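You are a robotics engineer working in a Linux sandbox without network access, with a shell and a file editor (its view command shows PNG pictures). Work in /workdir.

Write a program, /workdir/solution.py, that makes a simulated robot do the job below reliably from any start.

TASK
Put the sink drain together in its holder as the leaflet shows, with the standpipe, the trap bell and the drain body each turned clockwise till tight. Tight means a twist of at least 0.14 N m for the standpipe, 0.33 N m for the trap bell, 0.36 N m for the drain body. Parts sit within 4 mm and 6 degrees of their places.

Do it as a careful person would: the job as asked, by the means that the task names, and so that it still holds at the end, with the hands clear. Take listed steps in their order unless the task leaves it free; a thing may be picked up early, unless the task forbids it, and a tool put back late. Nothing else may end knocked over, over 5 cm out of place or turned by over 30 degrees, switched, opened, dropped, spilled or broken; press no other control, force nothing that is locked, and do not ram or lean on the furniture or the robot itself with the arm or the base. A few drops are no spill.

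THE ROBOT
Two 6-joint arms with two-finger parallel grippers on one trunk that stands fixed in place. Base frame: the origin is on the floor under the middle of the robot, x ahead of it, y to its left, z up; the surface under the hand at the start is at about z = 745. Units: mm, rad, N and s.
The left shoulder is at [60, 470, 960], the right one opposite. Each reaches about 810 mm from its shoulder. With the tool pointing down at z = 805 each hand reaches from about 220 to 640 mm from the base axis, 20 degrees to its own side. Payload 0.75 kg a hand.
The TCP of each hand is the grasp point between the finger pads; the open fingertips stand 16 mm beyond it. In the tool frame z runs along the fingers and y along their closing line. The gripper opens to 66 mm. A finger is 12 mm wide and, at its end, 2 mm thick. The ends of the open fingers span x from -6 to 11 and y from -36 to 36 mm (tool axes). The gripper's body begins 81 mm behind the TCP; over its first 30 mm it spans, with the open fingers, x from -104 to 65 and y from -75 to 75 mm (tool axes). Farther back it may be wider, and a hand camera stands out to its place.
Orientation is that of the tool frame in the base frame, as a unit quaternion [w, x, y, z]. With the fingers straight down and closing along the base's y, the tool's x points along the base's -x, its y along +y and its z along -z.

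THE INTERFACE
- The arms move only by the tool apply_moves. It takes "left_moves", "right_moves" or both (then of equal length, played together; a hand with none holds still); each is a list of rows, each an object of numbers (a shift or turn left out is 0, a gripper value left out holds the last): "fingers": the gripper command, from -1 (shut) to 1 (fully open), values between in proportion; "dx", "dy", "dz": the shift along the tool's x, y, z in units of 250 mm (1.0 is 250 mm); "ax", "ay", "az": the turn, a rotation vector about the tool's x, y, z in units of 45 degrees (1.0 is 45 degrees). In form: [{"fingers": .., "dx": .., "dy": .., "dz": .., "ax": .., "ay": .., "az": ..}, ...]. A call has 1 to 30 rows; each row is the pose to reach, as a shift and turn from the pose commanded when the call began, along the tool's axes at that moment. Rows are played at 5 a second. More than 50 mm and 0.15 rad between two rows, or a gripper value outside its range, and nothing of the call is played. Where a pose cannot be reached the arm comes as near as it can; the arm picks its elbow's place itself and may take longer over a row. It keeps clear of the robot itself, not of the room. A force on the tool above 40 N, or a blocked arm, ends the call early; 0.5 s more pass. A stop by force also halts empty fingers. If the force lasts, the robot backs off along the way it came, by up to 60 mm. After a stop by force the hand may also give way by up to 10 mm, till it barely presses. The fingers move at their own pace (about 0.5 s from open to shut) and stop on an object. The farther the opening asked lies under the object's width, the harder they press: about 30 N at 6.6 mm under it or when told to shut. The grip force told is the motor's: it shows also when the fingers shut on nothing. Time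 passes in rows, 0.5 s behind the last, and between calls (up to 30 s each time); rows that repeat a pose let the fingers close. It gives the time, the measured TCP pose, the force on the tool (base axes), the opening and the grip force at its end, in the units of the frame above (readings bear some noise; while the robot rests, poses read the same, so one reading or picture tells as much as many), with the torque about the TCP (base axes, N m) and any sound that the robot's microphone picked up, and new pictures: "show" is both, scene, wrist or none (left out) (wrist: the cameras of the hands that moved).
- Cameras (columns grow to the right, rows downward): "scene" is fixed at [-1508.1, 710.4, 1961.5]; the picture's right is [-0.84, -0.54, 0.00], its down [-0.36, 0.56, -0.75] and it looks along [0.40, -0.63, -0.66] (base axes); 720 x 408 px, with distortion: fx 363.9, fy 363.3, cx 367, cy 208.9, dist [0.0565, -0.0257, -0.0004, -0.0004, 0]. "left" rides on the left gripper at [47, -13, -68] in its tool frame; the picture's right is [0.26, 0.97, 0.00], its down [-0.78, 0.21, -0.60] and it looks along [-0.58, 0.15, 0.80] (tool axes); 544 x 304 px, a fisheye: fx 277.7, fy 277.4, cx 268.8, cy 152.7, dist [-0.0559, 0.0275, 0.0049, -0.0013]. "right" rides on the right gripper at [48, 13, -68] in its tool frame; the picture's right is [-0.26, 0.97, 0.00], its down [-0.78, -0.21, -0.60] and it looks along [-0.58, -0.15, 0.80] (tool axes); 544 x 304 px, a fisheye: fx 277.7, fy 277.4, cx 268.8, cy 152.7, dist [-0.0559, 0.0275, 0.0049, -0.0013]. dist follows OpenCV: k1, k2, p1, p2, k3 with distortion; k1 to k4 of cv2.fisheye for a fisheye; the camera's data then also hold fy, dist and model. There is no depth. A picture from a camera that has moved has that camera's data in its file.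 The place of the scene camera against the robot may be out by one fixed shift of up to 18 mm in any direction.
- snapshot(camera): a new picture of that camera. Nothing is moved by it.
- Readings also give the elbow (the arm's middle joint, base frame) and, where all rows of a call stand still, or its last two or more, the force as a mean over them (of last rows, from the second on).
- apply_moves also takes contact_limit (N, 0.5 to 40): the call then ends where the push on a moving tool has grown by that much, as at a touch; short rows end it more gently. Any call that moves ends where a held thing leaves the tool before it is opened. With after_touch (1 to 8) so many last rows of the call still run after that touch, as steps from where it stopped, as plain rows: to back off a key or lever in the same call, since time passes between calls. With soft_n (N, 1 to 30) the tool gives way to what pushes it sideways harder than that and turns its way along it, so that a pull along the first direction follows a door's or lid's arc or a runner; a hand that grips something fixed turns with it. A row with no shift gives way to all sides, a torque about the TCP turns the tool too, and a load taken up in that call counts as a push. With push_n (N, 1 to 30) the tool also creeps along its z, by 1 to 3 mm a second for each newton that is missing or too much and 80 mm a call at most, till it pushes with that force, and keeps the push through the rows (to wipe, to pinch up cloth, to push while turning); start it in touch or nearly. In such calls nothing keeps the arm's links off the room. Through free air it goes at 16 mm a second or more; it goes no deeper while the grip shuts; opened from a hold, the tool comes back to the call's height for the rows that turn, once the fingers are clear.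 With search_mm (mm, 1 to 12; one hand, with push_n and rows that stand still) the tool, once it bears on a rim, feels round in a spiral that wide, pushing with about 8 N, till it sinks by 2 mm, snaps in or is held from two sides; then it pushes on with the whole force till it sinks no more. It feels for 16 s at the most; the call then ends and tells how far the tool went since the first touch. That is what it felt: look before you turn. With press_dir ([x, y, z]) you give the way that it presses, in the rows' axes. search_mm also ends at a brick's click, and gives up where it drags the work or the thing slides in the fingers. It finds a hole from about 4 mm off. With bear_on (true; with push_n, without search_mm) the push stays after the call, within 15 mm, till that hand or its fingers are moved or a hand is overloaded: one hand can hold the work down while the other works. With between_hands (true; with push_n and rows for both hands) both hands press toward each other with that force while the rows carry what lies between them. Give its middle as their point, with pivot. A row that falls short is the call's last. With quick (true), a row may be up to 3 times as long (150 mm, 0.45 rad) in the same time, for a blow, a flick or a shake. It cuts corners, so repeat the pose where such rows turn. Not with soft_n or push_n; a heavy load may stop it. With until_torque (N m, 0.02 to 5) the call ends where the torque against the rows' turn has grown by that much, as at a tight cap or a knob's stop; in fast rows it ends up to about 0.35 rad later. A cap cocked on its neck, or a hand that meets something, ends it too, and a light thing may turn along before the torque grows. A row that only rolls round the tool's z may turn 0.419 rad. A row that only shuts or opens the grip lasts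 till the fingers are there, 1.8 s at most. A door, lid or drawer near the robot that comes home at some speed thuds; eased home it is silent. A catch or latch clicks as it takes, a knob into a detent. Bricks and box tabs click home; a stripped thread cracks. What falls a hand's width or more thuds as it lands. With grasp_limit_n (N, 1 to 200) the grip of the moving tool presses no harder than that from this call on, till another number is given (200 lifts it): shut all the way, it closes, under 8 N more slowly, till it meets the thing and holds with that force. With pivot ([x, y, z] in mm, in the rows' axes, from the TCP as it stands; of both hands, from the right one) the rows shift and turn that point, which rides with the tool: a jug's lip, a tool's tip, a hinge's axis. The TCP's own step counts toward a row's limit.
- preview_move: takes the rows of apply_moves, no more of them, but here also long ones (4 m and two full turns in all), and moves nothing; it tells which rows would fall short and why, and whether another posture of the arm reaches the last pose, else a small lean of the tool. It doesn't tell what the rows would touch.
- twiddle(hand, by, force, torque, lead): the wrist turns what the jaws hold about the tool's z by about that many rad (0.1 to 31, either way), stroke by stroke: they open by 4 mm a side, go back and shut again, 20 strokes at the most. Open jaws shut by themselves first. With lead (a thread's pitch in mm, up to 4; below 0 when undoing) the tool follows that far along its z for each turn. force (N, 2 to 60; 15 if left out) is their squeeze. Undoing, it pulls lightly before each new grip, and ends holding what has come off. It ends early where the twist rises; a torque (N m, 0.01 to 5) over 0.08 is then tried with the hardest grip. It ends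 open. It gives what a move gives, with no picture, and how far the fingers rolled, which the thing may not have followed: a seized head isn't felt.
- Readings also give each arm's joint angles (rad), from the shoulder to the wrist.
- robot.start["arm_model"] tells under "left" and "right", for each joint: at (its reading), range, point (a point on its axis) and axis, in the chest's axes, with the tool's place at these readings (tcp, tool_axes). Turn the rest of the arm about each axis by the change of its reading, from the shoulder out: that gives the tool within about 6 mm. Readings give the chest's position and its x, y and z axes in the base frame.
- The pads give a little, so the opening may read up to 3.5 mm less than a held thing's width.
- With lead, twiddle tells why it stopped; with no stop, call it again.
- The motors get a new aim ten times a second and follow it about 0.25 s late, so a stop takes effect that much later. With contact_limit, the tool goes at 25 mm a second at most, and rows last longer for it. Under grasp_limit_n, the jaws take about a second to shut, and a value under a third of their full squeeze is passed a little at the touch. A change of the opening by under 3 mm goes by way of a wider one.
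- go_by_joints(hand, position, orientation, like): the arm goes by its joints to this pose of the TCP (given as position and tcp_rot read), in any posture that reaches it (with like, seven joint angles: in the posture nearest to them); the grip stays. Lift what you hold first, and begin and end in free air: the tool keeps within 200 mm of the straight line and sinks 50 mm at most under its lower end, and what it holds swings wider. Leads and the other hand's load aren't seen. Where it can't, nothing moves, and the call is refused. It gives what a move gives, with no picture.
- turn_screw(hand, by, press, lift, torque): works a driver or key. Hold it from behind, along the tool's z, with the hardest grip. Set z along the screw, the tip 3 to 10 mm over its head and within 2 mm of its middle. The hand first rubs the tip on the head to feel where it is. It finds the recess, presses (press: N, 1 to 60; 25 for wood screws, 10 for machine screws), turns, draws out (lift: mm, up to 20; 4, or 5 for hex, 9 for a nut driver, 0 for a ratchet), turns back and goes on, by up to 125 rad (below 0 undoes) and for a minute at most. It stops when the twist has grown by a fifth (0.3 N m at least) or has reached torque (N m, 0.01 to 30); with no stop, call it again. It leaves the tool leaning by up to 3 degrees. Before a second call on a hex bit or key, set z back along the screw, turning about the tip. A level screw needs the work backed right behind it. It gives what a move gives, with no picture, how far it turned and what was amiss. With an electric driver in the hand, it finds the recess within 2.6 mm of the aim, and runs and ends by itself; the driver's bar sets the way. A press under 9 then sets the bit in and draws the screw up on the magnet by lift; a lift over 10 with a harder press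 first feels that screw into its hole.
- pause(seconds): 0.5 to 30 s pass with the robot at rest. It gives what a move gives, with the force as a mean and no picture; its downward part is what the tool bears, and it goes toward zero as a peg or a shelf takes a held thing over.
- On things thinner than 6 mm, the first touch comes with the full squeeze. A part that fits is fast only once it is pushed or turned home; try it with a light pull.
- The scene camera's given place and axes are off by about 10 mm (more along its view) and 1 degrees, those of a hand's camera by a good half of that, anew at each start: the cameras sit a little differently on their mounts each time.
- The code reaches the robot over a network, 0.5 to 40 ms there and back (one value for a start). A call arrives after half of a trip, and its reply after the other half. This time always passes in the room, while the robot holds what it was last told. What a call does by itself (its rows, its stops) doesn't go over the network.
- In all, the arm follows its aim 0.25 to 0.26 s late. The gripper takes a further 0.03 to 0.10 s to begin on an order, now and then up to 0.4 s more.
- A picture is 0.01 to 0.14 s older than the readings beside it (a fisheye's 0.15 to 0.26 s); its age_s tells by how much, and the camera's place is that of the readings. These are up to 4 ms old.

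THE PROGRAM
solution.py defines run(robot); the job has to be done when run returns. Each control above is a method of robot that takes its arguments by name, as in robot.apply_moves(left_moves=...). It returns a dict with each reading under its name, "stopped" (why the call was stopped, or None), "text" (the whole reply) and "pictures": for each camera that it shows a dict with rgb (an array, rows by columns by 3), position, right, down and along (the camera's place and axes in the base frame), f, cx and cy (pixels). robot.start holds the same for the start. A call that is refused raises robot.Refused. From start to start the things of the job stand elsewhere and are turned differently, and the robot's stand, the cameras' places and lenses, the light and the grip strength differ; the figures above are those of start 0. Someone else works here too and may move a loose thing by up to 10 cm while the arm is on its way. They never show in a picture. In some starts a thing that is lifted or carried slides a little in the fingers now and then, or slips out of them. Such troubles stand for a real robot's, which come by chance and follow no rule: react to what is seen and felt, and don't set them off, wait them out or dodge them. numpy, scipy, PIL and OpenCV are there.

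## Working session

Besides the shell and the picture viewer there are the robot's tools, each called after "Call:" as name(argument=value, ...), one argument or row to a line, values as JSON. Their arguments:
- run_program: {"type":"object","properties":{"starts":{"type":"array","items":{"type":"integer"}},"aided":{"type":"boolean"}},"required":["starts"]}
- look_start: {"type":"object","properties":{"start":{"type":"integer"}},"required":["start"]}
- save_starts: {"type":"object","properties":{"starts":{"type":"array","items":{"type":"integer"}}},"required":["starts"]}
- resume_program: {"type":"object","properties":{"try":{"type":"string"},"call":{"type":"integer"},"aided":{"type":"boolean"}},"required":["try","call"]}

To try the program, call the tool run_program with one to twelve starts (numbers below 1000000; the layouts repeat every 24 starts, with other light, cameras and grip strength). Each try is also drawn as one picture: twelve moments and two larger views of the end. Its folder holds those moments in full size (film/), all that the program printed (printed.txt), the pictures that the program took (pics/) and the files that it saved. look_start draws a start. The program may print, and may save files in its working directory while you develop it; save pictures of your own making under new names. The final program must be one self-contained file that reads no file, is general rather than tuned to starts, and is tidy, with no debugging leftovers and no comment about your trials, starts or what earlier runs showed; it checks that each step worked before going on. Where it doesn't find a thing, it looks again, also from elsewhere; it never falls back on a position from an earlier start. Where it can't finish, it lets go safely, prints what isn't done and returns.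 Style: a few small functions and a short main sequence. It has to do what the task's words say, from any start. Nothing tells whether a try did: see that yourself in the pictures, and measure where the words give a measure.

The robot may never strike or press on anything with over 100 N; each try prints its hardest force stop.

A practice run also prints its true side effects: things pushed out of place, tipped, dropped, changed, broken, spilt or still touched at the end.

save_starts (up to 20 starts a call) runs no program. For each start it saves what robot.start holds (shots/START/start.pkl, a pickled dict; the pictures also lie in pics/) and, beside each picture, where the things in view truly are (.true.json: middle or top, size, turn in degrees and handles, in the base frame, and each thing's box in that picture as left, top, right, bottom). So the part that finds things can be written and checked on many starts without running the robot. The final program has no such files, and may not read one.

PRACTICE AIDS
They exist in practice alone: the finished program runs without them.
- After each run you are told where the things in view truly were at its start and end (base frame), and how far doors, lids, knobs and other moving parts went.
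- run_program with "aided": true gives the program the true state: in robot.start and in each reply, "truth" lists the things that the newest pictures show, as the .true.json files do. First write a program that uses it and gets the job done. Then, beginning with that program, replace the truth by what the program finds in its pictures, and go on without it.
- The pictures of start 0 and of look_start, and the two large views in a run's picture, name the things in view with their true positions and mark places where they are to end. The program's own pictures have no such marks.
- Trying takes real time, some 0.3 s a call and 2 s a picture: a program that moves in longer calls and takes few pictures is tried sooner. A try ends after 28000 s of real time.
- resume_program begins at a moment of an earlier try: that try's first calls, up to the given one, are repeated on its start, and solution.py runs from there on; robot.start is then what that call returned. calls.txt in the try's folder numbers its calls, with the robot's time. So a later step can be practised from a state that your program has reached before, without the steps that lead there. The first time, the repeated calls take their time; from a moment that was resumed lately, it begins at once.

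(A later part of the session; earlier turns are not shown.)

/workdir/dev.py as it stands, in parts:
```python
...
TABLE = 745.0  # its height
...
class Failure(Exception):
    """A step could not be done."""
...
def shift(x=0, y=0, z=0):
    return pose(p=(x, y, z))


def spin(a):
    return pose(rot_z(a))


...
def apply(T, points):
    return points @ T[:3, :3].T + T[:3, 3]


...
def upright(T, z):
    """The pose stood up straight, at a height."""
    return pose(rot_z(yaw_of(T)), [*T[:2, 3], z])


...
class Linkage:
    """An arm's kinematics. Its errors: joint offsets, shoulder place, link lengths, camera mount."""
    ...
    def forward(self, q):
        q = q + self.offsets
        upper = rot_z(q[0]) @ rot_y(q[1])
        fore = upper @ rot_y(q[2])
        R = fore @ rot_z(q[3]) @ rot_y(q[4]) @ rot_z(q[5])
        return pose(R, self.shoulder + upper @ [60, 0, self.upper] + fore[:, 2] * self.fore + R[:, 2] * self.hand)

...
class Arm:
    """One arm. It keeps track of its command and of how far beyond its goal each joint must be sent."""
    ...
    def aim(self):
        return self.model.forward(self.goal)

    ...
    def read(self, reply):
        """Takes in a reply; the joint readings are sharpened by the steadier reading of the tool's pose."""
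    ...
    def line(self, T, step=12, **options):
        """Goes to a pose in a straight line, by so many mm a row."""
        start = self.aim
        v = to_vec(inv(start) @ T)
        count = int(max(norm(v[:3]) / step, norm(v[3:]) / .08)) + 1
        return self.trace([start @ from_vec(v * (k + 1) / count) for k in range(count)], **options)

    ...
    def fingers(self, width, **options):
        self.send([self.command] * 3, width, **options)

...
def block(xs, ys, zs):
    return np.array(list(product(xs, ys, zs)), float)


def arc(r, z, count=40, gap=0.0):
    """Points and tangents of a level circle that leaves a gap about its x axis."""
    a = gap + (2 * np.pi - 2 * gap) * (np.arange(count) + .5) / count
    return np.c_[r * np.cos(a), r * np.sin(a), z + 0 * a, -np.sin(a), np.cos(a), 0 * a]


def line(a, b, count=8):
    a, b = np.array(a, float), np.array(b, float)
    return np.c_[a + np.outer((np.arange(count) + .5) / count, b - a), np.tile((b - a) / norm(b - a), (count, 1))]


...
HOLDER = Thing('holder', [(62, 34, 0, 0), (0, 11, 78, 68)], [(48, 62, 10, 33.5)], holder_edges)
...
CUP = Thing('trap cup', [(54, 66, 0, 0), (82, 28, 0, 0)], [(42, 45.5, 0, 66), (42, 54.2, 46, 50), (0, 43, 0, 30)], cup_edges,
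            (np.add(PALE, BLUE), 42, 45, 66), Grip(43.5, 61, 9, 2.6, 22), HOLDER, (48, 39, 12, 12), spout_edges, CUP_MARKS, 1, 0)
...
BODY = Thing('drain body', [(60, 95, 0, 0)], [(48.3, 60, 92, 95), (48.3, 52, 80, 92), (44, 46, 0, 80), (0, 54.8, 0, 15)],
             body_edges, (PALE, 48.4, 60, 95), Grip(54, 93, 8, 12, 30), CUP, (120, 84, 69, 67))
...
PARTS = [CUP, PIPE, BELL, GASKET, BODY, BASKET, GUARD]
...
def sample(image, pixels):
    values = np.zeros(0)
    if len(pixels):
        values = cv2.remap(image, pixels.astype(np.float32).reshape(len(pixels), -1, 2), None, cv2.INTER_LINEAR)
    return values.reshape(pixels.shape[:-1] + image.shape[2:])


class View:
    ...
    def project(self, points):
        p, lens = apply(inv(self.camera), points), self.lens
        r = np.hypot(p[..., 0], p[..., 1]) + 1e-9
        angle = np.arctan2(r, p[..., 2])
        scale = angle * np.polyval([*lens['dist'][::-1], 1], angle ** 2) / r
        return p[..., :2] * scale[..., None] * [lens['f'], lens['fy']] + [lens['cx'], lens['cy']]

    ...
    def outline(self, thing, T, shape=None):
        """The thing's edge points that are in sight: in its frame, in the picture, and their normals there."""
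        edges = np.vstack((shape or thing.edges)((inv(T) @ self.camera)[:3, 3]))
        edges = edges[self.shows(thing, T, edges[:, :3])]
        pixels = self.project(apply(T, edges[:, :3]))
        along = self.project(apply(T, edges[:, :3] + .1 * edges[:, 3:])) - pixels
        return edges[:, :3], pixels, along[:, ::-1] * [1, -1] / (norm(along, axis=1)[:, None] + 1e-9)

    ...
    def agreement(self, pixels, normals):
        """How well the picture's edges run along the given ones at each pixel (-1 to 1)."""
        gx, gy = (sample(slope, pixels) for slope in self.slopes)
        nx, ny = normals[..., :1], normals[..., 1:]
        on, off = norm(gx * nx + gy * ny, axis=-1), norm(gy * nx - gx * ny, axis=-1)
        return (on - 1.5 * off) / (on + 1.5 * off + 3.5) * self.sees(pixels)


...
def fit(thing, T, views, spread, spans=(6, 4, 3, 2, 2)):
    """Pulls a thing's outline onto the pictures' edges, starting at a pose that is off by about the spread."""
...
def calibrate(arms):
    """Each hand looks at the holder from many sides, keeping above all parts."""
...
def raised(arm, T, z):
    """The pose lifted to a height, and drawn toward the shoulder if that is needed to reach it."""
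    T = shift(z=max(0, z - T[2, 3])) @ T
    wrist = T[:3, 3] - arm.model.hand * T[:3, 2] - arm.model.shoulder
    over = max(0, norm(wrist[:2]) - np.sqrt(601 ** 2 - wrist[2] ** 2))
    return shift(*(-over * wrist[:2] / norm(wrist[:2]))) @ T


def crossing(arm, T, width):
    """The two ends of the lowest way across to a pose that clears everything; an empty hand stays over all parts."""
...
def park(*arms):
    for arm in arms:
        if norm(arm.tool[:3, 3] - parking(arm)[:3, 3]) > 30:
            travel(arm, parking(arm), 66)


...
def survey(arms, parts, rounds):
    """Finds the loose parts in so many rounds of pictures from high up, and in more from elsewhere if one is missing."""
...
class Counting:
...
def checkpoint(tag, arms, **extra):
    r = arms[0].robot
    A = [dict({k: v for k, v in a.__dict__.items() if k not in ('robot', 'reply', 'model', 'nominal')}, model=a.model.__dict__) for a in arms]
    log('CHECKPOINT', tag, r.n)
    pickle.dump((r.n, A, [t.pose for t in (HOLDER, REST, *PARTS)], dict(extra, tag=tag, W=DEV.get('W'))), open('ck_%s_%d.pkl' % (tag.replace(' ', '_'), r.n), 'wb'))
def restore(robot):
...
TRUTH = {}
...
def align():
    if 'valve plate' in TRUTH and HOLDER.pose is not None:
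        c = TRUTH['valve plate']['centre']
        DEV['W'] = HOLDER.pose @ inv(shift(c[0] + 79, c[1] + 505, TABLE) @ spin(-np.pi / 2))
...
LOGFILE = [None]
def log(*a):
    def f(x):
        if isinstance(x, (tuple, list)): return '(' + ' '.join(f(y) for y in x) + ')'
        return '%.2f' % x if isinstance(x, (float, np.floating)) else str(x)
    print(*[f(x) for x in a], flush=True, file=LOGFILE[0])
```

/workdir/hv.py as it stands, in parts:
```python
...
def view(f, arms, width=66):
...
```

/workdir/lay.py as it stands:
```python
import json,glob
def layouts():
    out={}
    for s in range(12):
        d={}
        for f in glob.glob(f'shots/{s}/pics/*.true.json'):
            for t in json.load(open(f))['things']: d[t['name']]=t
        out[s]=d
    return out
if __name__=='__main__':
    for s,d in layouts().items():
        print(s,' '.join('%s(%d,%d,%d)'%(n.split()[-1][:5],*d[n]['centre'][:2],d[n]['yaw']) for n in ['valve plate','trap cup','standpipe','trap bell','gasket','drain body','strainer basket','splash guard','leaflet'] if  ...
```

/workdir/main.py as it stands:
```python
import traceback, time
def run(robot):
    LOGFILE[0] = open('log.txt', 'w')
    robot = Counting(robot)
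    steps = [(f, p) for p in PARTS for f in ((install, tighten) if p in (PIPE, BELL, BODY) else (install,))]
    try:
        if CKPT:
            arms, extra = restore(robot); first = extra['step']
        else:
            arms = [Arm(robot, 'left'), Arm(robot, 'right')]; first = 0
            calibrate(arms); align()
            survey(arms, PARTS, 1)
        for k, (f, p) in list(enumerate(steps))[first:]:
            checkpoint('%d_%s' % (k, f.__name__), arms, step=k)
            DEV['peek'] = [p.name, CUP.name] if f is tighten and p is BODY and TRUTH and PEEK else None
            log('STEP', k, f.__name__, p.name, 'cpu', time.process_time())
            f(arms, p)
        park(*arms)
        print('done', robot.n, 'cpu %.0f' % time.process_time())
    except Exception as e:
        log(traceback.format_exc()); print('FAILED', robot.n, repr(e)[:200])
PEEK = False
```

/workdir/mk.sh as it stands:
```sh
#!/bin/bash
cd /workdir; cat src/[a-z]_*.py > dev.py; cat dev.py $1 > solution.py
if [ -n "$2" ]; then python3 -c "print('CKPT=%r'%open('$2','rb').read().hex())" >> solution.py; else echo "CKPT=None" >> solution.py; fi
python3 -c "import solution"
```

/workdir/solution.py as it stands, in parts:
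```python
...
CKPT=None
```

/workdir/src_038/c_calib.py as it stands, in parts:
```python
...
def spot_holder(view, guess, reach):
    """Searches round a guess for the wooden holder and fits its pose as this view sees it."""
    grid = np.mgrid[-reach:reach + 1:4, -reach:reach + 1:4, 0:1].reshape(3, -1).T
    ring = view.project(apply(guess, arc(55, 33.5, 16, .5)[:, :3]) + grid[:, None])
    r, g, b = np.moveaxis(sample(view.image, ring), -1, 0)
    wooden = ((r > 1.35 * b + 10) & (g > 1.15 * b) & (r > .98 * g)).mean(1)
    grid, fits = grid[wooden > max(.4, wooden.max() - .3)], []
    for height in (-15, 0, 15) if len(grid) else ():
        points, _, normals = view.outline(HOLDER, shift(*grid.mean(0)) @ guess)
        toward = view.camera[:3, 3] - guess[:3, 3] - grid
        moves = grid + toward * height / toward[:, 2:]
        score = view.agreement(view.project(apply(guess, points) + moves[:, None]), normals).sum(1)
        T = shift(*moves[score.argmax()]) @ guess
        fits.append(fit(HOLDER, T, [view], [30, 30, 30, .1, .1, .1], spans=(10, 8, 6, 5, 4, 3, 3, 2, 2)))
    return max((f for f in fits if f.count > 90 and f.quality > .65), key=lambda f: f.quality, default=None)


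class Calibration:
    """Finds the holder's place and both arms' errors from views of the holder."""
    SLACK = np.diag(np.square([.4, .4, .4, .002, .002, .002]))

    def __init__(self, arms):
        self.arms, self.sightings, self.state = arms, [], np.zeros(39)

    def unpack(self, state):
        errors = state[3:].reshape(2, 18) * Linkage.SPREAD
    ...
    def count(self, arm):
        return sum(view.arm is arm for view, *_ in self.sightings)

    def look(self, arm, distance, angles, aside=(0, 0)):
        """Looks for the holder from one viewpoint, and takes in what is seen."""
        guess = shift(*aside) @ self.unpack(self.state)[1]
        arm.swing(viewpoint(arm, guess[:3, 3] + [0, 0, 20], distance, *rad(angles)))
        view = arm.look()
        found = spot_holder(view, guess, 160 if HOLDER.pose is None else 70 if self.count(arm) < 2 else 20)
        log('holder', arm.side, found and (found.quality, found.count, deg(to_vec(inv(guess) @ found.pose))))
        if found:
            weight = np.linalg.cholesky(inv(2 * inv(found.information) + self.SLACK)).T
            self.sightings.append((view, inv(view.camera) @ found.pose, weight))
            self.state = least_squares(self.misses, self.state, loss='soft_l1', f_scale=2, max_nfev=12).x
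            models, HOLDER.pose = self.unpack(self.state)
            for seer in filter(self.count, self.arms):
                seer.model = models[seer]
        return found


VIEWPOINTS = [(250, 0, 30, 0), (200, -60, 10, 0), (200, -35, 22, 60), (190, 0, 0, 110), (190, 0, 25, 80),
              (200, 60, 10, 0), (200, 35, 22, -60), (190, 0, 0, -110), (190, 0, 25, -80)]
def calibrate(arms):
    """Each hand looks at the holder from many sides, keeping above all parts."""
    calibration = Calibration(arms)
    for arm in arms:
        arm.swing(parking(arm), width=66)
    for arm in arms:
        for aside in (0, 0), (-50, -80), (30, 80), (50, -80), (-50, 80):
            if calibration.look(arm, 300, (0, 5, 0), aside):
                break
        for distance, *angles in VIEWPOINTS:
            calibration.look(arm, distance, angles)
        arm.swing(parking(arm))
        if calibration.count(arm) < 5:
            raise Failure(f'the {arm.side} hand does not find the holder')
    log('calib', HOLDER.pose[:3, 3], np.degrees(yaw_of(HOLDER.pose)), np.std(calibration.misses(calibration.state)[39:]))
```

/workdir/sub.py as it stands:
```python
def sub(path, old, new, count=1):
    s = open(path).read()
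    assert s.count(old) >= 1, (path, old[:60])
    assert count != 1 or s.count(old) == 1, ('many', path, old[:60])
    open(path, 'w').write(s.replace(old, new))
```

View /workdir/v/a.png

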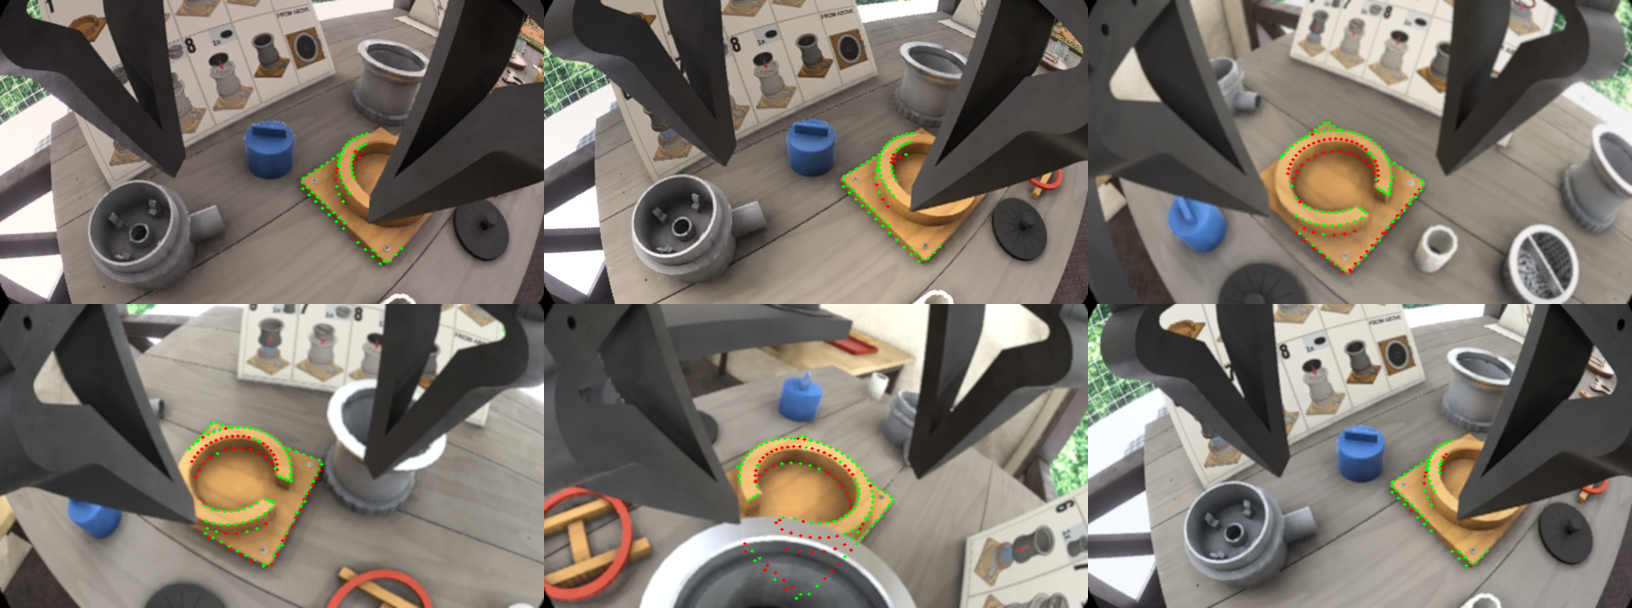

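```bash
cd /workdir; python3 - <<'E'
from sub import sub
s=open('src/c_calib.py').read()
a=s.index("    grid = np.mgrid[-reach"); b=s.index("class Calibration")
s=s[:a]+'''    grid = block(range(-reach, reach + 1, 4), range(-reach, reach + 1, 4), [0])
    wood = np.vstack([arc(r, z, 12, .5)[:, :3] for r, z in ((30, 12), (55, 33.5), (66, 11))])
    r, g, b = np.moveaxis(sample(view.image, view.project(apply(guess, wood) + grid[:, None])), -1, 0)
    wooden = ((r > 1.2 * b + 10) & (g > 1.1 * b) & (r > .96 * g)).mean(1)
    grid, tries = grid[wooden > max(.3, wooden.max() - .35)], []
    toward = view.camera[:3, 3] - guess[:3, 3] - grid
    for height, turn in product(range(-24, 25, 8), rad([-7, -3.5, 0, 3.5, 7])) if len(grid) else ():
        T, moves = guess @ spin(turn), grid + toward * height / toward[:, 2:]
        points, _, normals = view.outline(HOLDER, shift(*grid.mean(0)) @ T)
        score = view.agreement(view.project(apply(T, points) + moves[:, None]), normals).sum(1)
        tries.append((score.max(), shift(*moves[score.argmax()]) @ T))
    fits = [fit(HOLDER, T, [view], [30, 30, 30, .1, .1, .1], (*spans, 4, 3, 3, 2, 2))
            for _, T in sorted(tries, key=lambda item: -item[0])[:3] for spans in ((10, 8, 6, 5), (5, 4))]
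    return max((f for f in fits if f.count > 90 and f.quality > .58), key=lambda f: f.quality, default=None)


'''+s[b:]
open('src/c_calib.py','w').write(s)
sub('src/c_calib.py',"70 if self.count(arm) < 2 else 20)","72 if self.count(arm) < 2 else 32)")
sub('src/c_calib.py',"""        for distance, *angles in VIEWPOINTS:
            calibration.look(arm, distance, angles)
""","""        for farther, (distance, *angles) in product((0, 50), VIEWPOINTS):
            if not farther or calibration.count(arm) < 7:
                calibration.look(arm, distance + farther, angles)
""")
E
./mk.sh main.py; grep -n -A60 "STEP 3" runs/038_start77/log.txt | cut -c1-190 | head -70; ls runs/038_start77 | head -80; tail -5 runs/038_start77/printed.txt
```

```text
121:STEP 3 install trap bell cpu 34.34
122-PLAN trap bell left True 71.31 [544.88  89.99 799.  ] [155.   -25.11]
123-  near trap bell [-145.81   35.24   -0.02] tilt 0.01 (0.89 88) 0.91 87 ERR [ 0.1  0.1 -0. ] yaw -0.9 truetilt 0 #270
124-  near trap bell [-145.75   35.2    -0.08] tilt 0.01 (0.60 149) 0.20 62 ERR [-2.7 70.  -0.1] yaw 2.6 truetilt 0 #274
125-TROUBLE the trap bell is not where it was 274
126-  search drain body 0.76 0.66 638 [593.76 -61.17 745.  ] 0.00
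127-  survey drain body [  48.02 -151.44   -0.  ] tilt 0.00  ERR [ 0.2 -0.4 -0. ] yaw 0.0 truetilt 0 #296
128-  search strainer basket 0.87 0.80 374 [ 542.91 -230.73  745.  ] 0.00
129-  survey strainer basket [  -2.83 -321.      0.  ] tilt 0.00  ERR [0.6 0.  0. ] yaw -0.9 truetilt 0 #296
130-  search gasket 0.91 0.84 348 [422.18 -81.59 757.  ] 0.00
131-  survey gasket [-123.56 -171.85   12.  ] tilt 0.00  ERR [ 1.7 -1.  -0. ] yaw 1.1 truetilt 0 #296
132-  search splash guard 0.89 0.85 249 [417.88 345.41 745.  ] 0.00
133-  survey splash guard [-127.86  255.14    0.  ] tilt 0.00  ERR [-1.2 -1.   0. ] yaw 0.0 truetilt 0 #296
134-  search trap bell 0.91 0.83 379 [402.51  54.78 745.  ] 0.00
135-  survey trap bell [-143.23  -35.48   -0.  ] tilt 0.00  ERR [-0.2 -0.7 -0. ] yaw 1.1 truetilt 0 #296
136-PLAN trap bell left True 71.18 [544.88  89.99 799.  ] [155.   -22.11]
137-  near trap bell [-143.54  -34.71   -0.63] tilt 0.00 (0.95 88) 0.95 87 ERR [-0.5  0.1 -0.6] yaw -1.2 truetilt 0 #298
138-  near trap bell [-142.99  -34.51   -1.29] tilt 0.07 (0.83 155) 0.80 68 ERR [ 0.   0.3 -1.3] yaw 4.1 truetilt 0 #302
139-  at [-0.3  -0.26 -0.44 -0.08 -0.07 -0.89]
140-  shut 56.80 20.80 [-0.55 -0.14 -0.55 -0.12 -0.12 -0.88] -0.05
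141-SOUND 309 heard: thud, thud
142-cut short left stopped in row 12 (left hand): the held thing left the tool; the commanded pose is now the measured one () [-0.92  0.42  1.56  0.14  0.75 -0.24] [-0.91  0.53  1.63  0.17  
143-TROUBLE the trap bell has slipped out of the fingers 309
144-  search drain body 0.78 0.65 976 [593.99 -60.84 745.  ] 0.00
145-  survey drain body [  48.25 -151.1     0.  ] tilt 0.00  ERR [ 0.4 -0.   0. ] yaw 0.0 truetilt 0 #347
146-  search strainer basket 0.87 0.76 669 [ 542.33 -230.41  745.  ] 0.00
147-  survey strainer basket [  -3.41 -320.68    0.  ] tilt 0.00  ERR [-0.   0.3  0. ] yaw -0.9 truetilt 0 #347
148-  search gasket 0.91 0.78 764 [421.75 -81.19 757.  ] 0.00
149-  survey gasket [-123.99 -171.46   12.  ] tilt 0.00  ERR [ 1.2 -0.6  0. ] yaw 0.1 truetilt 0 #347
150-  search splash guard 1.02 0.92 486 [418.05 345.54 745.01] 0.00
151-  survey splash guard [-127.69  255.28    0.01] tilt 0.00  ERR [-1.  -0.9  0. ] yaw 0.0 truetilt 0 #347
152-  search trap bell 0.34 0.33 619 [752.93  33.41 745.  ] 0.00
153-  search trap bell 0.26 0.37 105 [ 449.32 -429.34  745.  ] 0.00
154-  search trap bell 0.50 0.55 464 [513.82  90.07 825.48] 31.23
155-  search trap bell 0.55 0.56 165 [487.09  88.36 751.15] 50.94
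156-  search trap bell 0.37 0.58 72 [594.57  89.49 769.28] 65.51
157-  search trap bell 0.53 0.61 163 [539.63 100.07 783.56] 43.75
158-  survey trap bell [-58.65  -1.91   6.15] tilt 50.94  ERR [363.6 226.6 717.1] yaw -60.0 truetilt 90 #347
159-TROUBLE no hand can take the trap bell to its place 347
160-  search drain body 0.82 0.68 985 [593.83 -60.86 745.  ] 0.00
161-  survey drain body [  48.09 -151.12    0.  ] tilt 0.00  ERR [ 0.3 -0.1  0. ] yaw 0.0 truetilt 0 #381
162-  search strainer basket 0.88 0.77 672 [ 542.62 -230.41  745.  ] 0.00
163-  survey strainer basket [  -3.12 -320.68    0.  ] tilt 0.00  ERR [0.3 0.3 0. ] yaw -0.9 truetilt 0 #381
164-  search gasket 0.93 0.80 755 [421.67 -81.31 757.  ] 0.00
165-  survey gasket [-124.07 -171.57   12.  ] tilt 0.00  ERR [ 1.1 -0.7  0. ] yaw 0.1 truetilt 0 #381
166-  search splash guard 1.03 0.93 474 [417.86 345.45 745.  ] 0.00
167-  survey splash guard [-127.88  255.19    0.  ] tilt 0.00  ERR [-1.2 -1.   0. ] yaw 0.0 truetilt 0 #381
168-  search trap bell 0.36 0.35 617 [754.41  33.93 745.  ] 0.00
169-  search trap bell 0.58 0.57 288 [470.14  89.95 768.53] 59.22
170-  search trap bell 0.52 0.57 255 [521.96  97.44 801.75] 47.72
171-  search trap bell 0.53 0.57 251 [524.57 100.16 800.27] 48.27
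172-  search trap bell 0.21 0.67 33 [574.7   59.47 762.62] 60.19
173-  search trap bell 0.44 0.57 157 [570.76 -18.24 748.04] 58.82
174-  search trap bell 0.48 0.56 165 [528.08 105.18 794.78] 49.65
175-  survey trap bell [-75.6   -0.32  23.53] tilt 59.22  ERR [348.7 230.2 734.5] yaw -23.5 truetilt 90 #381
176-TROUBLE no hand can take the trap bell to its place 381
177-  search drain body 0.82 0.68 1414 [593.95 -61.07 745.  ] 0.00
178-  survey drain body [  48.21 -151.33    0.  ] tilt 0.00  ERR [ 0.4 -0.3  0. ] yaw 0.0 truetilt 0 #429
179-  search strainer basket 0.90 0.77 900 [ 542.47 -230.44  745.  ] 0.00
180-  survey strainer basket [  -3.27 -320.7     0.  ] tilt 0.00  ERR [0.1 0.3 0. ] yaw -0.9 truetilt 0 #429
181-  search gasket 0.95 0.80 956 [421.75 -81.3  757.  ] 0.00
calls.txt
ck_0_install_60.pkl
ck_1_install_100.pkl
ck_2_tighten_133.pkl
ck_3_install_267.pkl
d001_near_l.jpg
d002_near_l.jpg
d003_held_l.jpg
d004_held_r.jpg
d005_held_l.jpg
d006_held_r.jpg
d008_inspect_l.jpg
d009_inspect_r.jpg
d010_near_l.jpg
d011_near_l.jpg
d012_held_l.jpg
d013_held_r.jpg
d014_held_l.jpg
d015_held_r.jpg
d017_inspect_l.jpg
d018_inspect_r.jpg
d020_inspect_l.jpg
d021_inspect_r.jpg
d022_near_l.jpg
d023_near_l.jpg
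d025_near_l.jpg
d026_near_l.jpg
d034_near_l.jpg
film
film.png
log.txt
pics
printed.txt
s007_inspect_cup.pkl
s016_inspect_standpipe.pkl
s019_inspect_standpipe.pkl
s024_again_bell.pkl
s027_again_bell.pkl
s028_again_bell.pkl
s029_again_bell.pkl
s030_again_bell.pkl
s031_again_bell.pkl
s032_again_bell.pkl
s033_again_bell.pkl
s035_again_bell.pkl
s036_again_bell.pkl
s037_again_bell.pkl
s038_lost_bell.pkl
solution.py
Trying again: the trap bell has slipped out of the fingers.
Trying again: no hand can take the trap bell to its place.
Trying again: no hand can take the trap bell to its place.
Trying again: the trap bell is not where it was.
FAILED 480 Failure('the trap bell is not found, or does not get into its place')
```

```bash
cd /workdir; sed -n 142p runs/038_start77/log.txt; sed -n 300,314p runs/038_start77/calls.txt | cut -c1-200; python3 - <<'E'
from hv import *
L=Linkage('left')
for q in ([-0.92,0.42,1.56,0.14,0.75,-0.24],[-0.91,0.53,1.63,0.17,.6,-.2]): print(L.forward(np.array(q))[:3,3])
E
grep -h -B3 -A1 "held thing left" runs/03[3-8]_start*/log.txt | grep -E "cut short|SOUND" | cut -c1-60,110-260; grep -l "held thing left" runs/03[3-8]_start*/log.txt
```

```text
cut short left stopped in row 12 (left hand): the held thing left the tool; the commanded pose is now the measured one () [-0.92  0.42  1.56  0.14  0.75 -0.24] [-0.91  0.53  1.63  0.17  0.53 -0.27] [-0.91  0.4   1.55  0.13  0.74 -0.23] 309
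300 809.9 s apply_moves
301 813.0 s apply_moves
302 813.7 s apply_moves
303 816.1 s apply_moves
304 819.0 s apply_moves
305 821.2 s apply_moves
306 823.3 s apply_moves
307 824.6 s apply_moves
308 827.7 s apply_moves
309 830.6 s apply_moves
310 832.1 s apply_moves
311 834.8 s apply_moves
312 835.5 s go_by_joints
313 840.3 s apply_moves
314 844.4 s apply_moves
[397.87  57.64 908.3 ]
[399.19  64.76 837.82]
cut short right stopped in row 11 (right hand): the held thieasured one () [ 0.52  0.33  1.57  0.02  0.79 -0.01] [ 0.52  0.39  1.66  0.02  0.59 -0.01] [ 0.52  0.31  1.56  0.02  0.79 -0.01] 137
cut short left stopped in row 12 (left hand): the held thingsured one () [-0.43  0.5   1.73 -0.23  0.4   0.52] [-0.43  0.52  1.74 -0.25  0.33  0.54] [-0.43  0.46  1.73 -0.21  0.4   0.5 ] 86
SOUND 309 heard: thud, thud
cut short left stopped in row 12 (left hand): the held thingsured one () [-0.92  0.42  1.56  0.14  0.75 -0.24] [-0.91  0.53  1.63  0.17  0.53 -0.27] [-0.91  0.4   1.55  0.13  0.74 -0.23] 309
cut short right stopped in row 13 (right hand): the held thieasured one () [ 0.01  0.08  2.02  0.72  1.07 -1.8 ] [ 0.01  0.33  2.12  0.93  0.82 -2.13] [ 0.01  0.    1.94  0.68  1.19 -1.7 ] 473
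runs/033_start6/log.txt
runs/035_start51/log.txt
runs/038_start77/log.txt
runs/038_start82/log.txt
```

```bash
cd /workdir
cat > droptest.py <<'E'
import traceback, time
DROPPED = set()
_travel = travel
def travel(arm, T, width=None):
    part = arm.load
    if part and part.name not in DROPPED:
        DROPPED.add(part.name)
        start, end = crossing(arm, T, width)
        f = RNG.uniform(.5, 1)
        arm.line(raised(arm, arm.aim, arm.aim[2, 3] + f * (start[2, 3] - arm.aim[2, 3])), 15)
        log('DROP', part.name, 'from', (arm.tool @ arm.held)[:3, 3] - [0, 0, TABLE])
        arm.load = None
        arm.fingers(min(66, arm.width + 6))
        part.last = upright(arm.tool @ arm.held, TABLE)[:3, 3]
        raise Failure(f'the {part.name} was dropped')
    return _travel(arm, T, width)
def run(robot):
    global RNG
    LOGFILE[0] = open('log.txt', 'w')
    robot = Counting(robot); RNG = np.random.default_rng(int(abs(robot.start['left_position'][0]) * 10))
    steps = [(install, p) for p in PARTS]; out = []
    if CKPT:
        arms, extra = restore(robot); first = extra['step']
    else:
        arms = [Arm(robot, 'left'), Arm(robot, 'right')]; first = 0
        calibrate(arms); align()
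        survey(arms, PARTS, 1)
    for k, (f, p) in list(enumerate(steps))[first:]:
        checkpoint('%d_%s' % (k, f.__name__), arms, step=k)
        log('STEP', k, f.__name__, p.name, 'cpu', time.process_time())
        try:
            f(arms, p); out.append('ok')
        except Exception as e:
            log(traceback.format_exc()); out.append('FAIL'); p.pose = None
            log('LOSTAT', TRUTH.get(p.name))
            if p in (CUP, BODY): break
    park(*arms)
    print('done', out, robot.n)
print = lambda *a, _p=print, **k: _p(*a, **k) if k or not str(a[0]).startswith('Trying') else None
E
./mk.sh droptest.py
```

```text
(no output)
```

Call:
run_program(
  starts=[97,98,100,101,103,104],
  aided=true,
)

```text
start 97: the program ran to its end; ended at 1947 s after 680 calls; force stops 0; side effects: none; picture: runs/039_start97/film.png
truly, at the start (base frame, mm): trap cup middle [590.0, 181.0, 778.0], turned -82.0 degrees; gasket middle [394.0, -253.0, 759.0], turned -80.0 degrees; strainer basket middle [643.0, -405.0, 763.0], turned -104.0 degrees; splash guard middle [409.0, 118.0, 758.0], turned -13.0 degrees; standpipe middle [399.0, -100.0, 767.0], turned 61.0 degrees; trap bell middle [397.0, 243.0, 774.0], turned 7.0 degrees; drain body middle [605.0, -235.0, 792.0], turned 113.0 degrees; gasket rest middle [394.0, -253.0, 751.0], turned -80.0 degrees; valve plate middle [461.0, -565.0, 750.0], turned -90.0 degrees; dark post middle [625.0, -605.0, 824.0], turned -90.0 degrees; pale post middle [685.0, -605.0, 827.0], turned -90.0 degrees
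truly, at the end (base frame, mm): trap cup middle [540.0, -73.0, 790.0], turned -89.0 degrees; gasket middle [540.0, -59.0, 809.0], turned -51.0 degrees; splash guard middle [541.0, -59.0, 910.0], turned -33.0 degrees; drain body middle [540.0, -59.0, 861.0], turned 119.0 degrees; valve plate middle [461.0, -565.0, 750.0], turned -90.0 degrees; gasket rest middle [391.0, -248.0, 751.0], turned -81.0 degrees; dark post middle [625.0, -605.0, 824.0], turned -90.0 degrees; wide ring plate middle [449.0, -715.0, 750.0], turned 90.0 degrees
done ['ok', 'ok', 'ok', 'ok', 'ok', 'ok', 'ok'] 680

start 98: the program ran to its end; ended at 1697 s after 623 calls; force stops 0; side effects: none; picture: runs/039_start98/film.png
truly, at the start (base frame, mm): trap cup middle [519.0, 272.0, 778.0], turned -66.0 degrees; gasket middle [409.0, -159.0, 759.0], turned -99.0 degrees; strainer basket middle [417.0, -316.0, 763.0], turned -74.0 degrees; splash guard middle [326.0, 3.0, 758.0], turned 63.0 degrees; standpipe middle [400.0, 369.0, 767.0], turned -64.0 degrees; trap bell middle [369.0, 171.0, 774.0], turned -59.0 degrees; drain body middle [572.0, -94.0, 792.0], turned 98.0 degrees; gasket rest middle [409.0, -159.0, 751.0], turned -99.0 degrees
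truly, at the end (base frame, mm): trap cup middle [490.0, 27.0, 790.0], turned -91.0 degrees; gasket middle [490.0, 41.0, 809.0], turned -110.0 degrees; splash guard middle [491.0, 41.0, 910.0], turned 87.0 degrees; drain body middle [490.0, 41.0, 861.0], turned 121.0 degrees; valve plate middle [411.0, -465.0, 750.0], turned -90.0 degrees; dark post middle [575.0, -505.0, 824.0], turned -90.0 degrees; wide ring plate middle [399.0, -615.0, 750.0], turned 90.0 degrees; dark post middle [575.0, -565.0, 824.0], turned -90.0 degrees; pale post middle [635.0, -505.0, 827.0], turned -90.0 degrees; dark post middle [575.0, -625.0, 824.0], turned -90.0 degrees; gasket rest middle [406.0, -160.0, 751.0], turned -99.0 degrees; pale post middle [635.0, -565.0, 827.0], turned -90.0 degrees; post holder middle [605.0, -565.0, 762.0], turned -90.0 degrees; pale post middle [635.0, -625.0, 827.0], turned -90.0 degrees; drip valve middle [335.0, -770.0, 777.0], turned -90.0 degrees; valve holder middle [335.0, -770.0, 763.0], turned -90.0 degrees
done ['ok', 'ok', 'ok', 'ok', 'ok', 'ok', 'ok'] 623

start 100: the program ran to its end; ended at 1907 s after 706 calls; force stops 0; side effects: none; picture: runs/039_start100/film.png
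truly, at the start (base frame, mm): trap cup middle [518.0, 217.0, 778.0], turned -104.0 degrees; gasket middle [323.0, -247.0, 759.0], turned -105.0 degrees; strainer basket middle [513.0, -331.0, 763.0], turned -71.0 degrees; splash guard middle [301.0, 54.0, 758.0], turned -63.0 degrees; standpipe middle [401.0, 127.0, 767.0], turned -179.0 degrees; trap bell middle [302.0, 177.0, 774.0], turned -146.0 degrees; drain body middle [545.0, -182.0, 792.0], turned -78.0 degrees; gasket rest middle [323.0, -247.0, 751.0], turned -105.0 degrees
truly, at the end (base frame, mm): trap cup middle [441.0, -23.0, 790.0], turned -90.0 degrees; gasket middle [441.0, -9.0, 809.0], turned -117.0 degrees; splash guard middle [441.0, -11.0, 910.0], turned -86.0 degrees; drain body middle [440.0, -9.0, 861.0], turned -65.0 degrees; valve plate middle [361.0, -515.0, 750.0], turned -90.0 degrees; dark post middle [525.0, -555.0, 824.0], turned -90.0 degrees; gasket rest middle [322.0, -251.0, 751.0], turned -106.0 degrees; dark post middle [525.0, -615.0, 824.0], turned -90.0 degrees; pale post middle [585.0, -555.0, 827.0], turned -90.0 degrees; wide ring plate middle [349.0, -665.0, 750.0], turned 90.0 degrees; pale post middle [585.0, -615.0, 827.0], turned -90.0 degrees; dark post middle [525.0, -675.0, 824.0], turned -90.0 degrees; post holder middle [555.0, -615.0, 762.0], turned -90.0 degrees; pale post middle [585.0, -675.0, 827.0], turned -90.0 degrees
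done ['ok', 'ok', 'ok', 'ok', 'ok', 'ok', 'ok'] 706

start 101: the program ran to its end; ended at 1661 s after 595 calls; force stops 0; side effects: none; picture: runs/039_start101/film.png
truly, at the start (base frame, mm): trap cup middle [553.0, 282.0, 778.0], turned -85.0 degrees; gasket middle [415.0, -81.0, 759.0], turned -78.0 degrees; strainer basket middle [537.0, -231.0, 763.0], turned -108.0 degrees; splash guard middle [413.0, 346.0, 758.0], turned -98.0 degrees; standpipe middle [553.0, 400.0, 767.0], turned 152.0 degrees; trap bell middle [394.0, 125.0, 774.0], turned -78.0 degrees; drain body middle [590.0, -73.0, 792.0], turned -149.0 degrees; drip valve middle [385.0, -720.0, 777.0], turned -90.0 degrees; valve holder middle [385.0, -720.0, 763.0], turned -90.0 degrees; wide ring plate middle [449.0, -565.0, 750.0], turned 90.0 degrees; tower base middle [545.0, -750.0, 762.0], turned -90.0 degrees; dark post middle [625.0, -575.0, 824.0], turned -90.0 degrees; dark post middle [625.0, -515.0, 824.0], turned -90.0 degrees; valve plate middle [461.0, -415.0, 750.0], turned -90.0 degrees; grounds glass middle [520.0, -910.0, 780.0], turned -90.0 degrees; pale post middle [685.0, -575.0, 827.0], turned -90.0 degrees
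truly, at the end (base frame, mm): trap cup middle [540.0, 75.0, 790.0], turned -90.0 degrees; gasket middle [540.0, 90.0, 809.0], turned -56.0 degrees; splash guard middle [541.0, 88.0, 911.0], turned -148.0 degrees; drain body middle [540.0, 89.0, 862.0], turned -129.0 degrees; valve plate middle [461.0, -415.0, 750.0], turned -90.0 degrees; wide ring plate middle [449.0, -565.0, 750.0], turned 90.0 degrees; dark post middle [625.0, -455.0, 824.0], turned -90.0 degrees; dark post middle [625.0, -515.0, 824.0], turned -90.0 degrees; drip valve middle [385.0, -720.0, 777.0], turned -90.0 degrees; valve holder middle [385.0, -720.0, 763.0], turned -90.0 degrees; dark post middle [625.0, -575.0, 824.0], turned -90.0 degrees; pale post middle [685.0, -455.0, 827.0], turned -90.0 degrees; pale post middle [685.0, -515.0, 827.0], turned -90.0 degrees
done ['ok', 'ok', 'ok', 'ok', 'ok', 'ok', 'ok'] 595

start 103: the program ran to its end; ended at 2092 s after 764 calls; force stops 0; side effects: none; picture: runs/039_start103/film.png
truly, at the start (base frame, mm): trap cup middle [471.0, 160.0, 778.0], turned -89.0 degrees; gasket middle [343.0, -131.0, 759.0], turned -92.0 degrees; strainer basket middle [374.0, -350.0, 763.0], turned -68.0 degrees; splash guard middle [328.0, 33.0, 758.0], turned 101.0 degrees; standpipe middle [337.0, 169.0, 767.0], turned -111.0 degrees; trap bell middle [514.0, 294.0, 774.0], turned 80.0 degrees; drain body middle [551.0, -152.0, 792.0], turned -113.0 degrees; gasket rest middle [343.0, -131.0, 751.0], turned -92.0 degrees
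truly, at the end (base frame, mm): trap cup middle [490.0, -24.0, 790.0], turned -89.0 degrees; gasket middle [491.0, -10.0, 809.0], turned -66.0 degrees; splash guard middle [491.0, -11.0, 911.0], turned 76.0 degrees; drain body middle [490.0, -10.0, 862.0], turned 72.0 degrees; valve plate middle [411.0, -515.0, 750.0], turned -90.0 degrees; dark post middle [575.0, -555.0, 824.0], turned -90.0 degrees; wide ring plate middle [399.0, -665.0, 750.0], turned 90.0 degrees; dark post middle [575.0, -615.0, 824.0], turned -90.0 degrees; pale post middle [635.0, -555.0, 827.0], turned -90.0 degrees; gasket rest middle [322.0, -125.0, 751.0], turned -105.0 degrees; dark post middle [575.0, -675.0, 824.0], turned -90.0 degrees; pale post middle [635.0, -615.0, 827.0], turned -90.0 degrees; post holder middle [605.0, -615.0, 762.0], turned -90.0 degrees
done ['ok', 'ok', 'ok', 'ok', 'ok', 'ok', 'ok'] 764

start 104: the program ran to its end; ended at 2553 s after 882 calls; force stops 0; side effects: none; picture: runs/039_start104/film.png
truly, at the start (base frame, mm): trap cup middle [475.0, 140.0, 778.0], turned -91.0 degrees; gasket middle [376.0, -189.0, 759.0], turned -122.0 degrees; strainer basket middle [487.0, -404.0, 763.0], turned -60.0 degrees; splash guard middle [346.0, -9.0, 758.0], turned -93.0 degrees; standpipe middle [312.0, 214.0, 767.0], turned -110.0 degrees; trap bell middle [597.0, 60.0, 774.0], turned -45.0 degrees; drain body middle [560.0, -213.0, 792.0], turned -76.0 degrees; gasket rest middle [376.0, -189.0, 751.0], turned -122.0 degrees; valve plate middle [411.0, -565.0, 750.0], turned -90.0 degrees; dark post middle [575.0, -605.0, 824.0], turned -90.0 degrees
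truly, at the end (base frame, mm): trap cup middle [490.0, -73.0, 790.0], turned -90.0 degrees; gasket middle [490.0, -60.0, 809.0], turned -94.0 degrees; splash guard middle [491.0, -58.0, 911.0], turned -103.0 degrees; trap bell middle [617.0, -84.0, 771.0], turned 54.0 degrees; drain body middle [490.0, -59.0, 862.0], turned -61.0 degrees; valve plate middle [411.0, -565.0, 750.0], turned -90.0 degrees; gasket rest middle [378.0, -188.0, 751.0], turned -122.0 degrees; dark post middle [575.0, -605.0, 824.0], turned -90.0 degrees; dark post middle [575.0, -665.0, 824.0], turned -90.0 degrees; wide ring plate middle [399.0, -715.0, 750.0], turned 90.0 degrees; pale post middle [635.0, -605.0, 827.0], turned -90.0 degrees
done ['ok', 'ok', 'FAIL', 'ok', 'ok', 'ok', 'ok'] 882
```

```bash
cd /workdir; for d in runs/039_start*; do echo "== $d"; grep -E "^DROP|^TROUBLE|^PLAN|LOSTAT|SOUND" $d/log.txt | awk '/^DROP/{printf "\n%s",$0; next} /^PLAN/{printf " | P(%s %s)", $(NF-9), $(NF-8); next} /^TROUBLE/{ if ($0 !~ /dropped/) printf " | %s",substr($0,9,50)}' | cut -c1-330; echo; done
```

```text
== runs/039_start100
 | P(cup left)
DROP trap cup from [524.65 227.91  53.68] | P(cup left) | P(standpipe left)
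DROP standpipe from [401.05 126.12  77.12] | P(standpipe left) | P(bell left)
DROP trap bell from [306.29 173.56 107.68] | P(bell left) | P(gasket right)
DROP gasket from [ 320.34 -251.89  143.15] | P(gasket right) | P(body right)
DROP drain body from [ 541.35 -185.11  115.76] | P(body right) | P(basket right)
DROP strainer basket from [ 510.95 -334.75  149.2 ] | P(basket right) | P(guard left) | the splash guard is not where it was 497 | P(guard right)
DROP splash guard from [294.54 111.99 166.52] | P(guard right) | the splash guard does not go in 627 | P(guard left)

== runs/039_start101
 | P(cup left)
DROP trap cup from [557.02 297.21  84.64] | P(cup left) | P(standpipe left)
DROP standpipe from [555.98 399.78 109.73] | P(standpipe left) | P(bell left)
DROP trap bell from [400.83 125.47 104.04] | P(bell left) | P(gasket left)
DROP gasket from [418.92 -78.38  94.17] | P(gasket left) | P(body right)
DROP drain body from [593.61 -73.57  60.31] | P(body left) | P(basket right)
DROP strainer basket from [ 542.86 -231.07   71.6 ] | P(basket right) | P(left True) | P(guard left)
DROP splash guard from [415.58 344.7  139.74] | P(guard left)

== runs/039_start103
 | P(cup left)
DROP trap cup from [460.37 175.43 122.84] | P(cup left) | P(standpipe left)
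DROP standpipe from [327.79 168.85  94.44] | P(standpipe left) | P(bell left)
DROP trap bell from [505.11 296.82 125.99] | P(bell left) | P(gasket left)
DROP gasket from [ 334.83 -130.77  153.68] | P(gasket left) | P(body right)
DROP drain body from [ 542.58 -151.13  141.46] | P(right True) | P(basket right)
DROP strainer basket from [ 369.11 -350.16  182.83] | P(basket right) | P(guard left)
DROP splash guard from [319.82  35.07 152.13] | P(guard left) | the splash guard does not go in 571 | P(guard left) | the splash guard does not go in 667 | P(guard left)

== runs/039_start104
 | P(cup left)
DROP trap cup from [475.56 152.44  61.9 ] | P(cup left) | P(standpipe left)
DROP standpipe from [317.35 211.55  79.73] | P(standpipe left) | P(bell left)
DROP trap bell from [602.55  55.33 100.22] | no hand can take the trap bell to its place 241 | no hand can take the trap bell to its place 275 | no hand can take the trap bell to its place 309 | no hand can take the trap bell to its place 357 | no hand can take the trap bell to its place 405 | no hand can take the trap bell to i
DROP gasket from [ 380.05 -191.97   99.27] | P(gasket right) | P(body right)
DROP drain body from [ 560.1  -222.55  113.22] | P(body right) | P(basket right)
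DROP strainer basket from [ 483.08 -407.89  159.28] | no hand can take the strainer basket to its place  | P(basket right) | P(guard right)
DROP splash guard from [351.48 -15.95 173.21] | P(guard right)

== runs/039_start97
 | P(cup left)
DROP trap cup from [591.35 197.71  62.07] | P(cup left) | P(standpipe right)
DROP standpipe from [ 402.75 -102.16   72.37] | P(standpipe right) | P(bell left)
DROP trap bell from [399.9  243.54 108.18] | P(bell left) | P(gasket right)
DROP gasket from [ 402.05 -253.02  114.91] | P(gasket right) | P(gasket right) | the fingers get no hold of the gasket 364 | P(body right) | the drain body has slipped out of the fingers 421 | P(body right) | P(basket right)
DROP strainer basket from [ 646.17 -403.99  156.28] | no hand can take the strainer basket to its place  | P(basket right) | P(guard right)
DROP splash guard from [412.57 113.27 113.06] | P(guard right)

== runs/039_start98
 | P(cup left)
DROP trap cup from [519.32 278.12 115.59] | P(cup left) | P(standpipe left)
DROP standpipe from [409.74 366.03  78.21] | P(standpipe left) | P(bell left)
DROP trap bell from [373.51 165.17  85.05] | P(bell left) | P(gasket right)
DROP gasket from [ 410.95 -164.72  111.98] | P(gasket right) | P(body right)
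DROP drain body from [ 572.05 -103.56  113.01] | P(body right) | P(basket right)
DROP strainer basket from [ 415.02 -321.82  169.91] | P(basket right) | P(guard left)
DROP splash guard from [329.05  -4.15 127.95] | P(guard left) | the splash guard is not where it was 548 | P(guard left)
```

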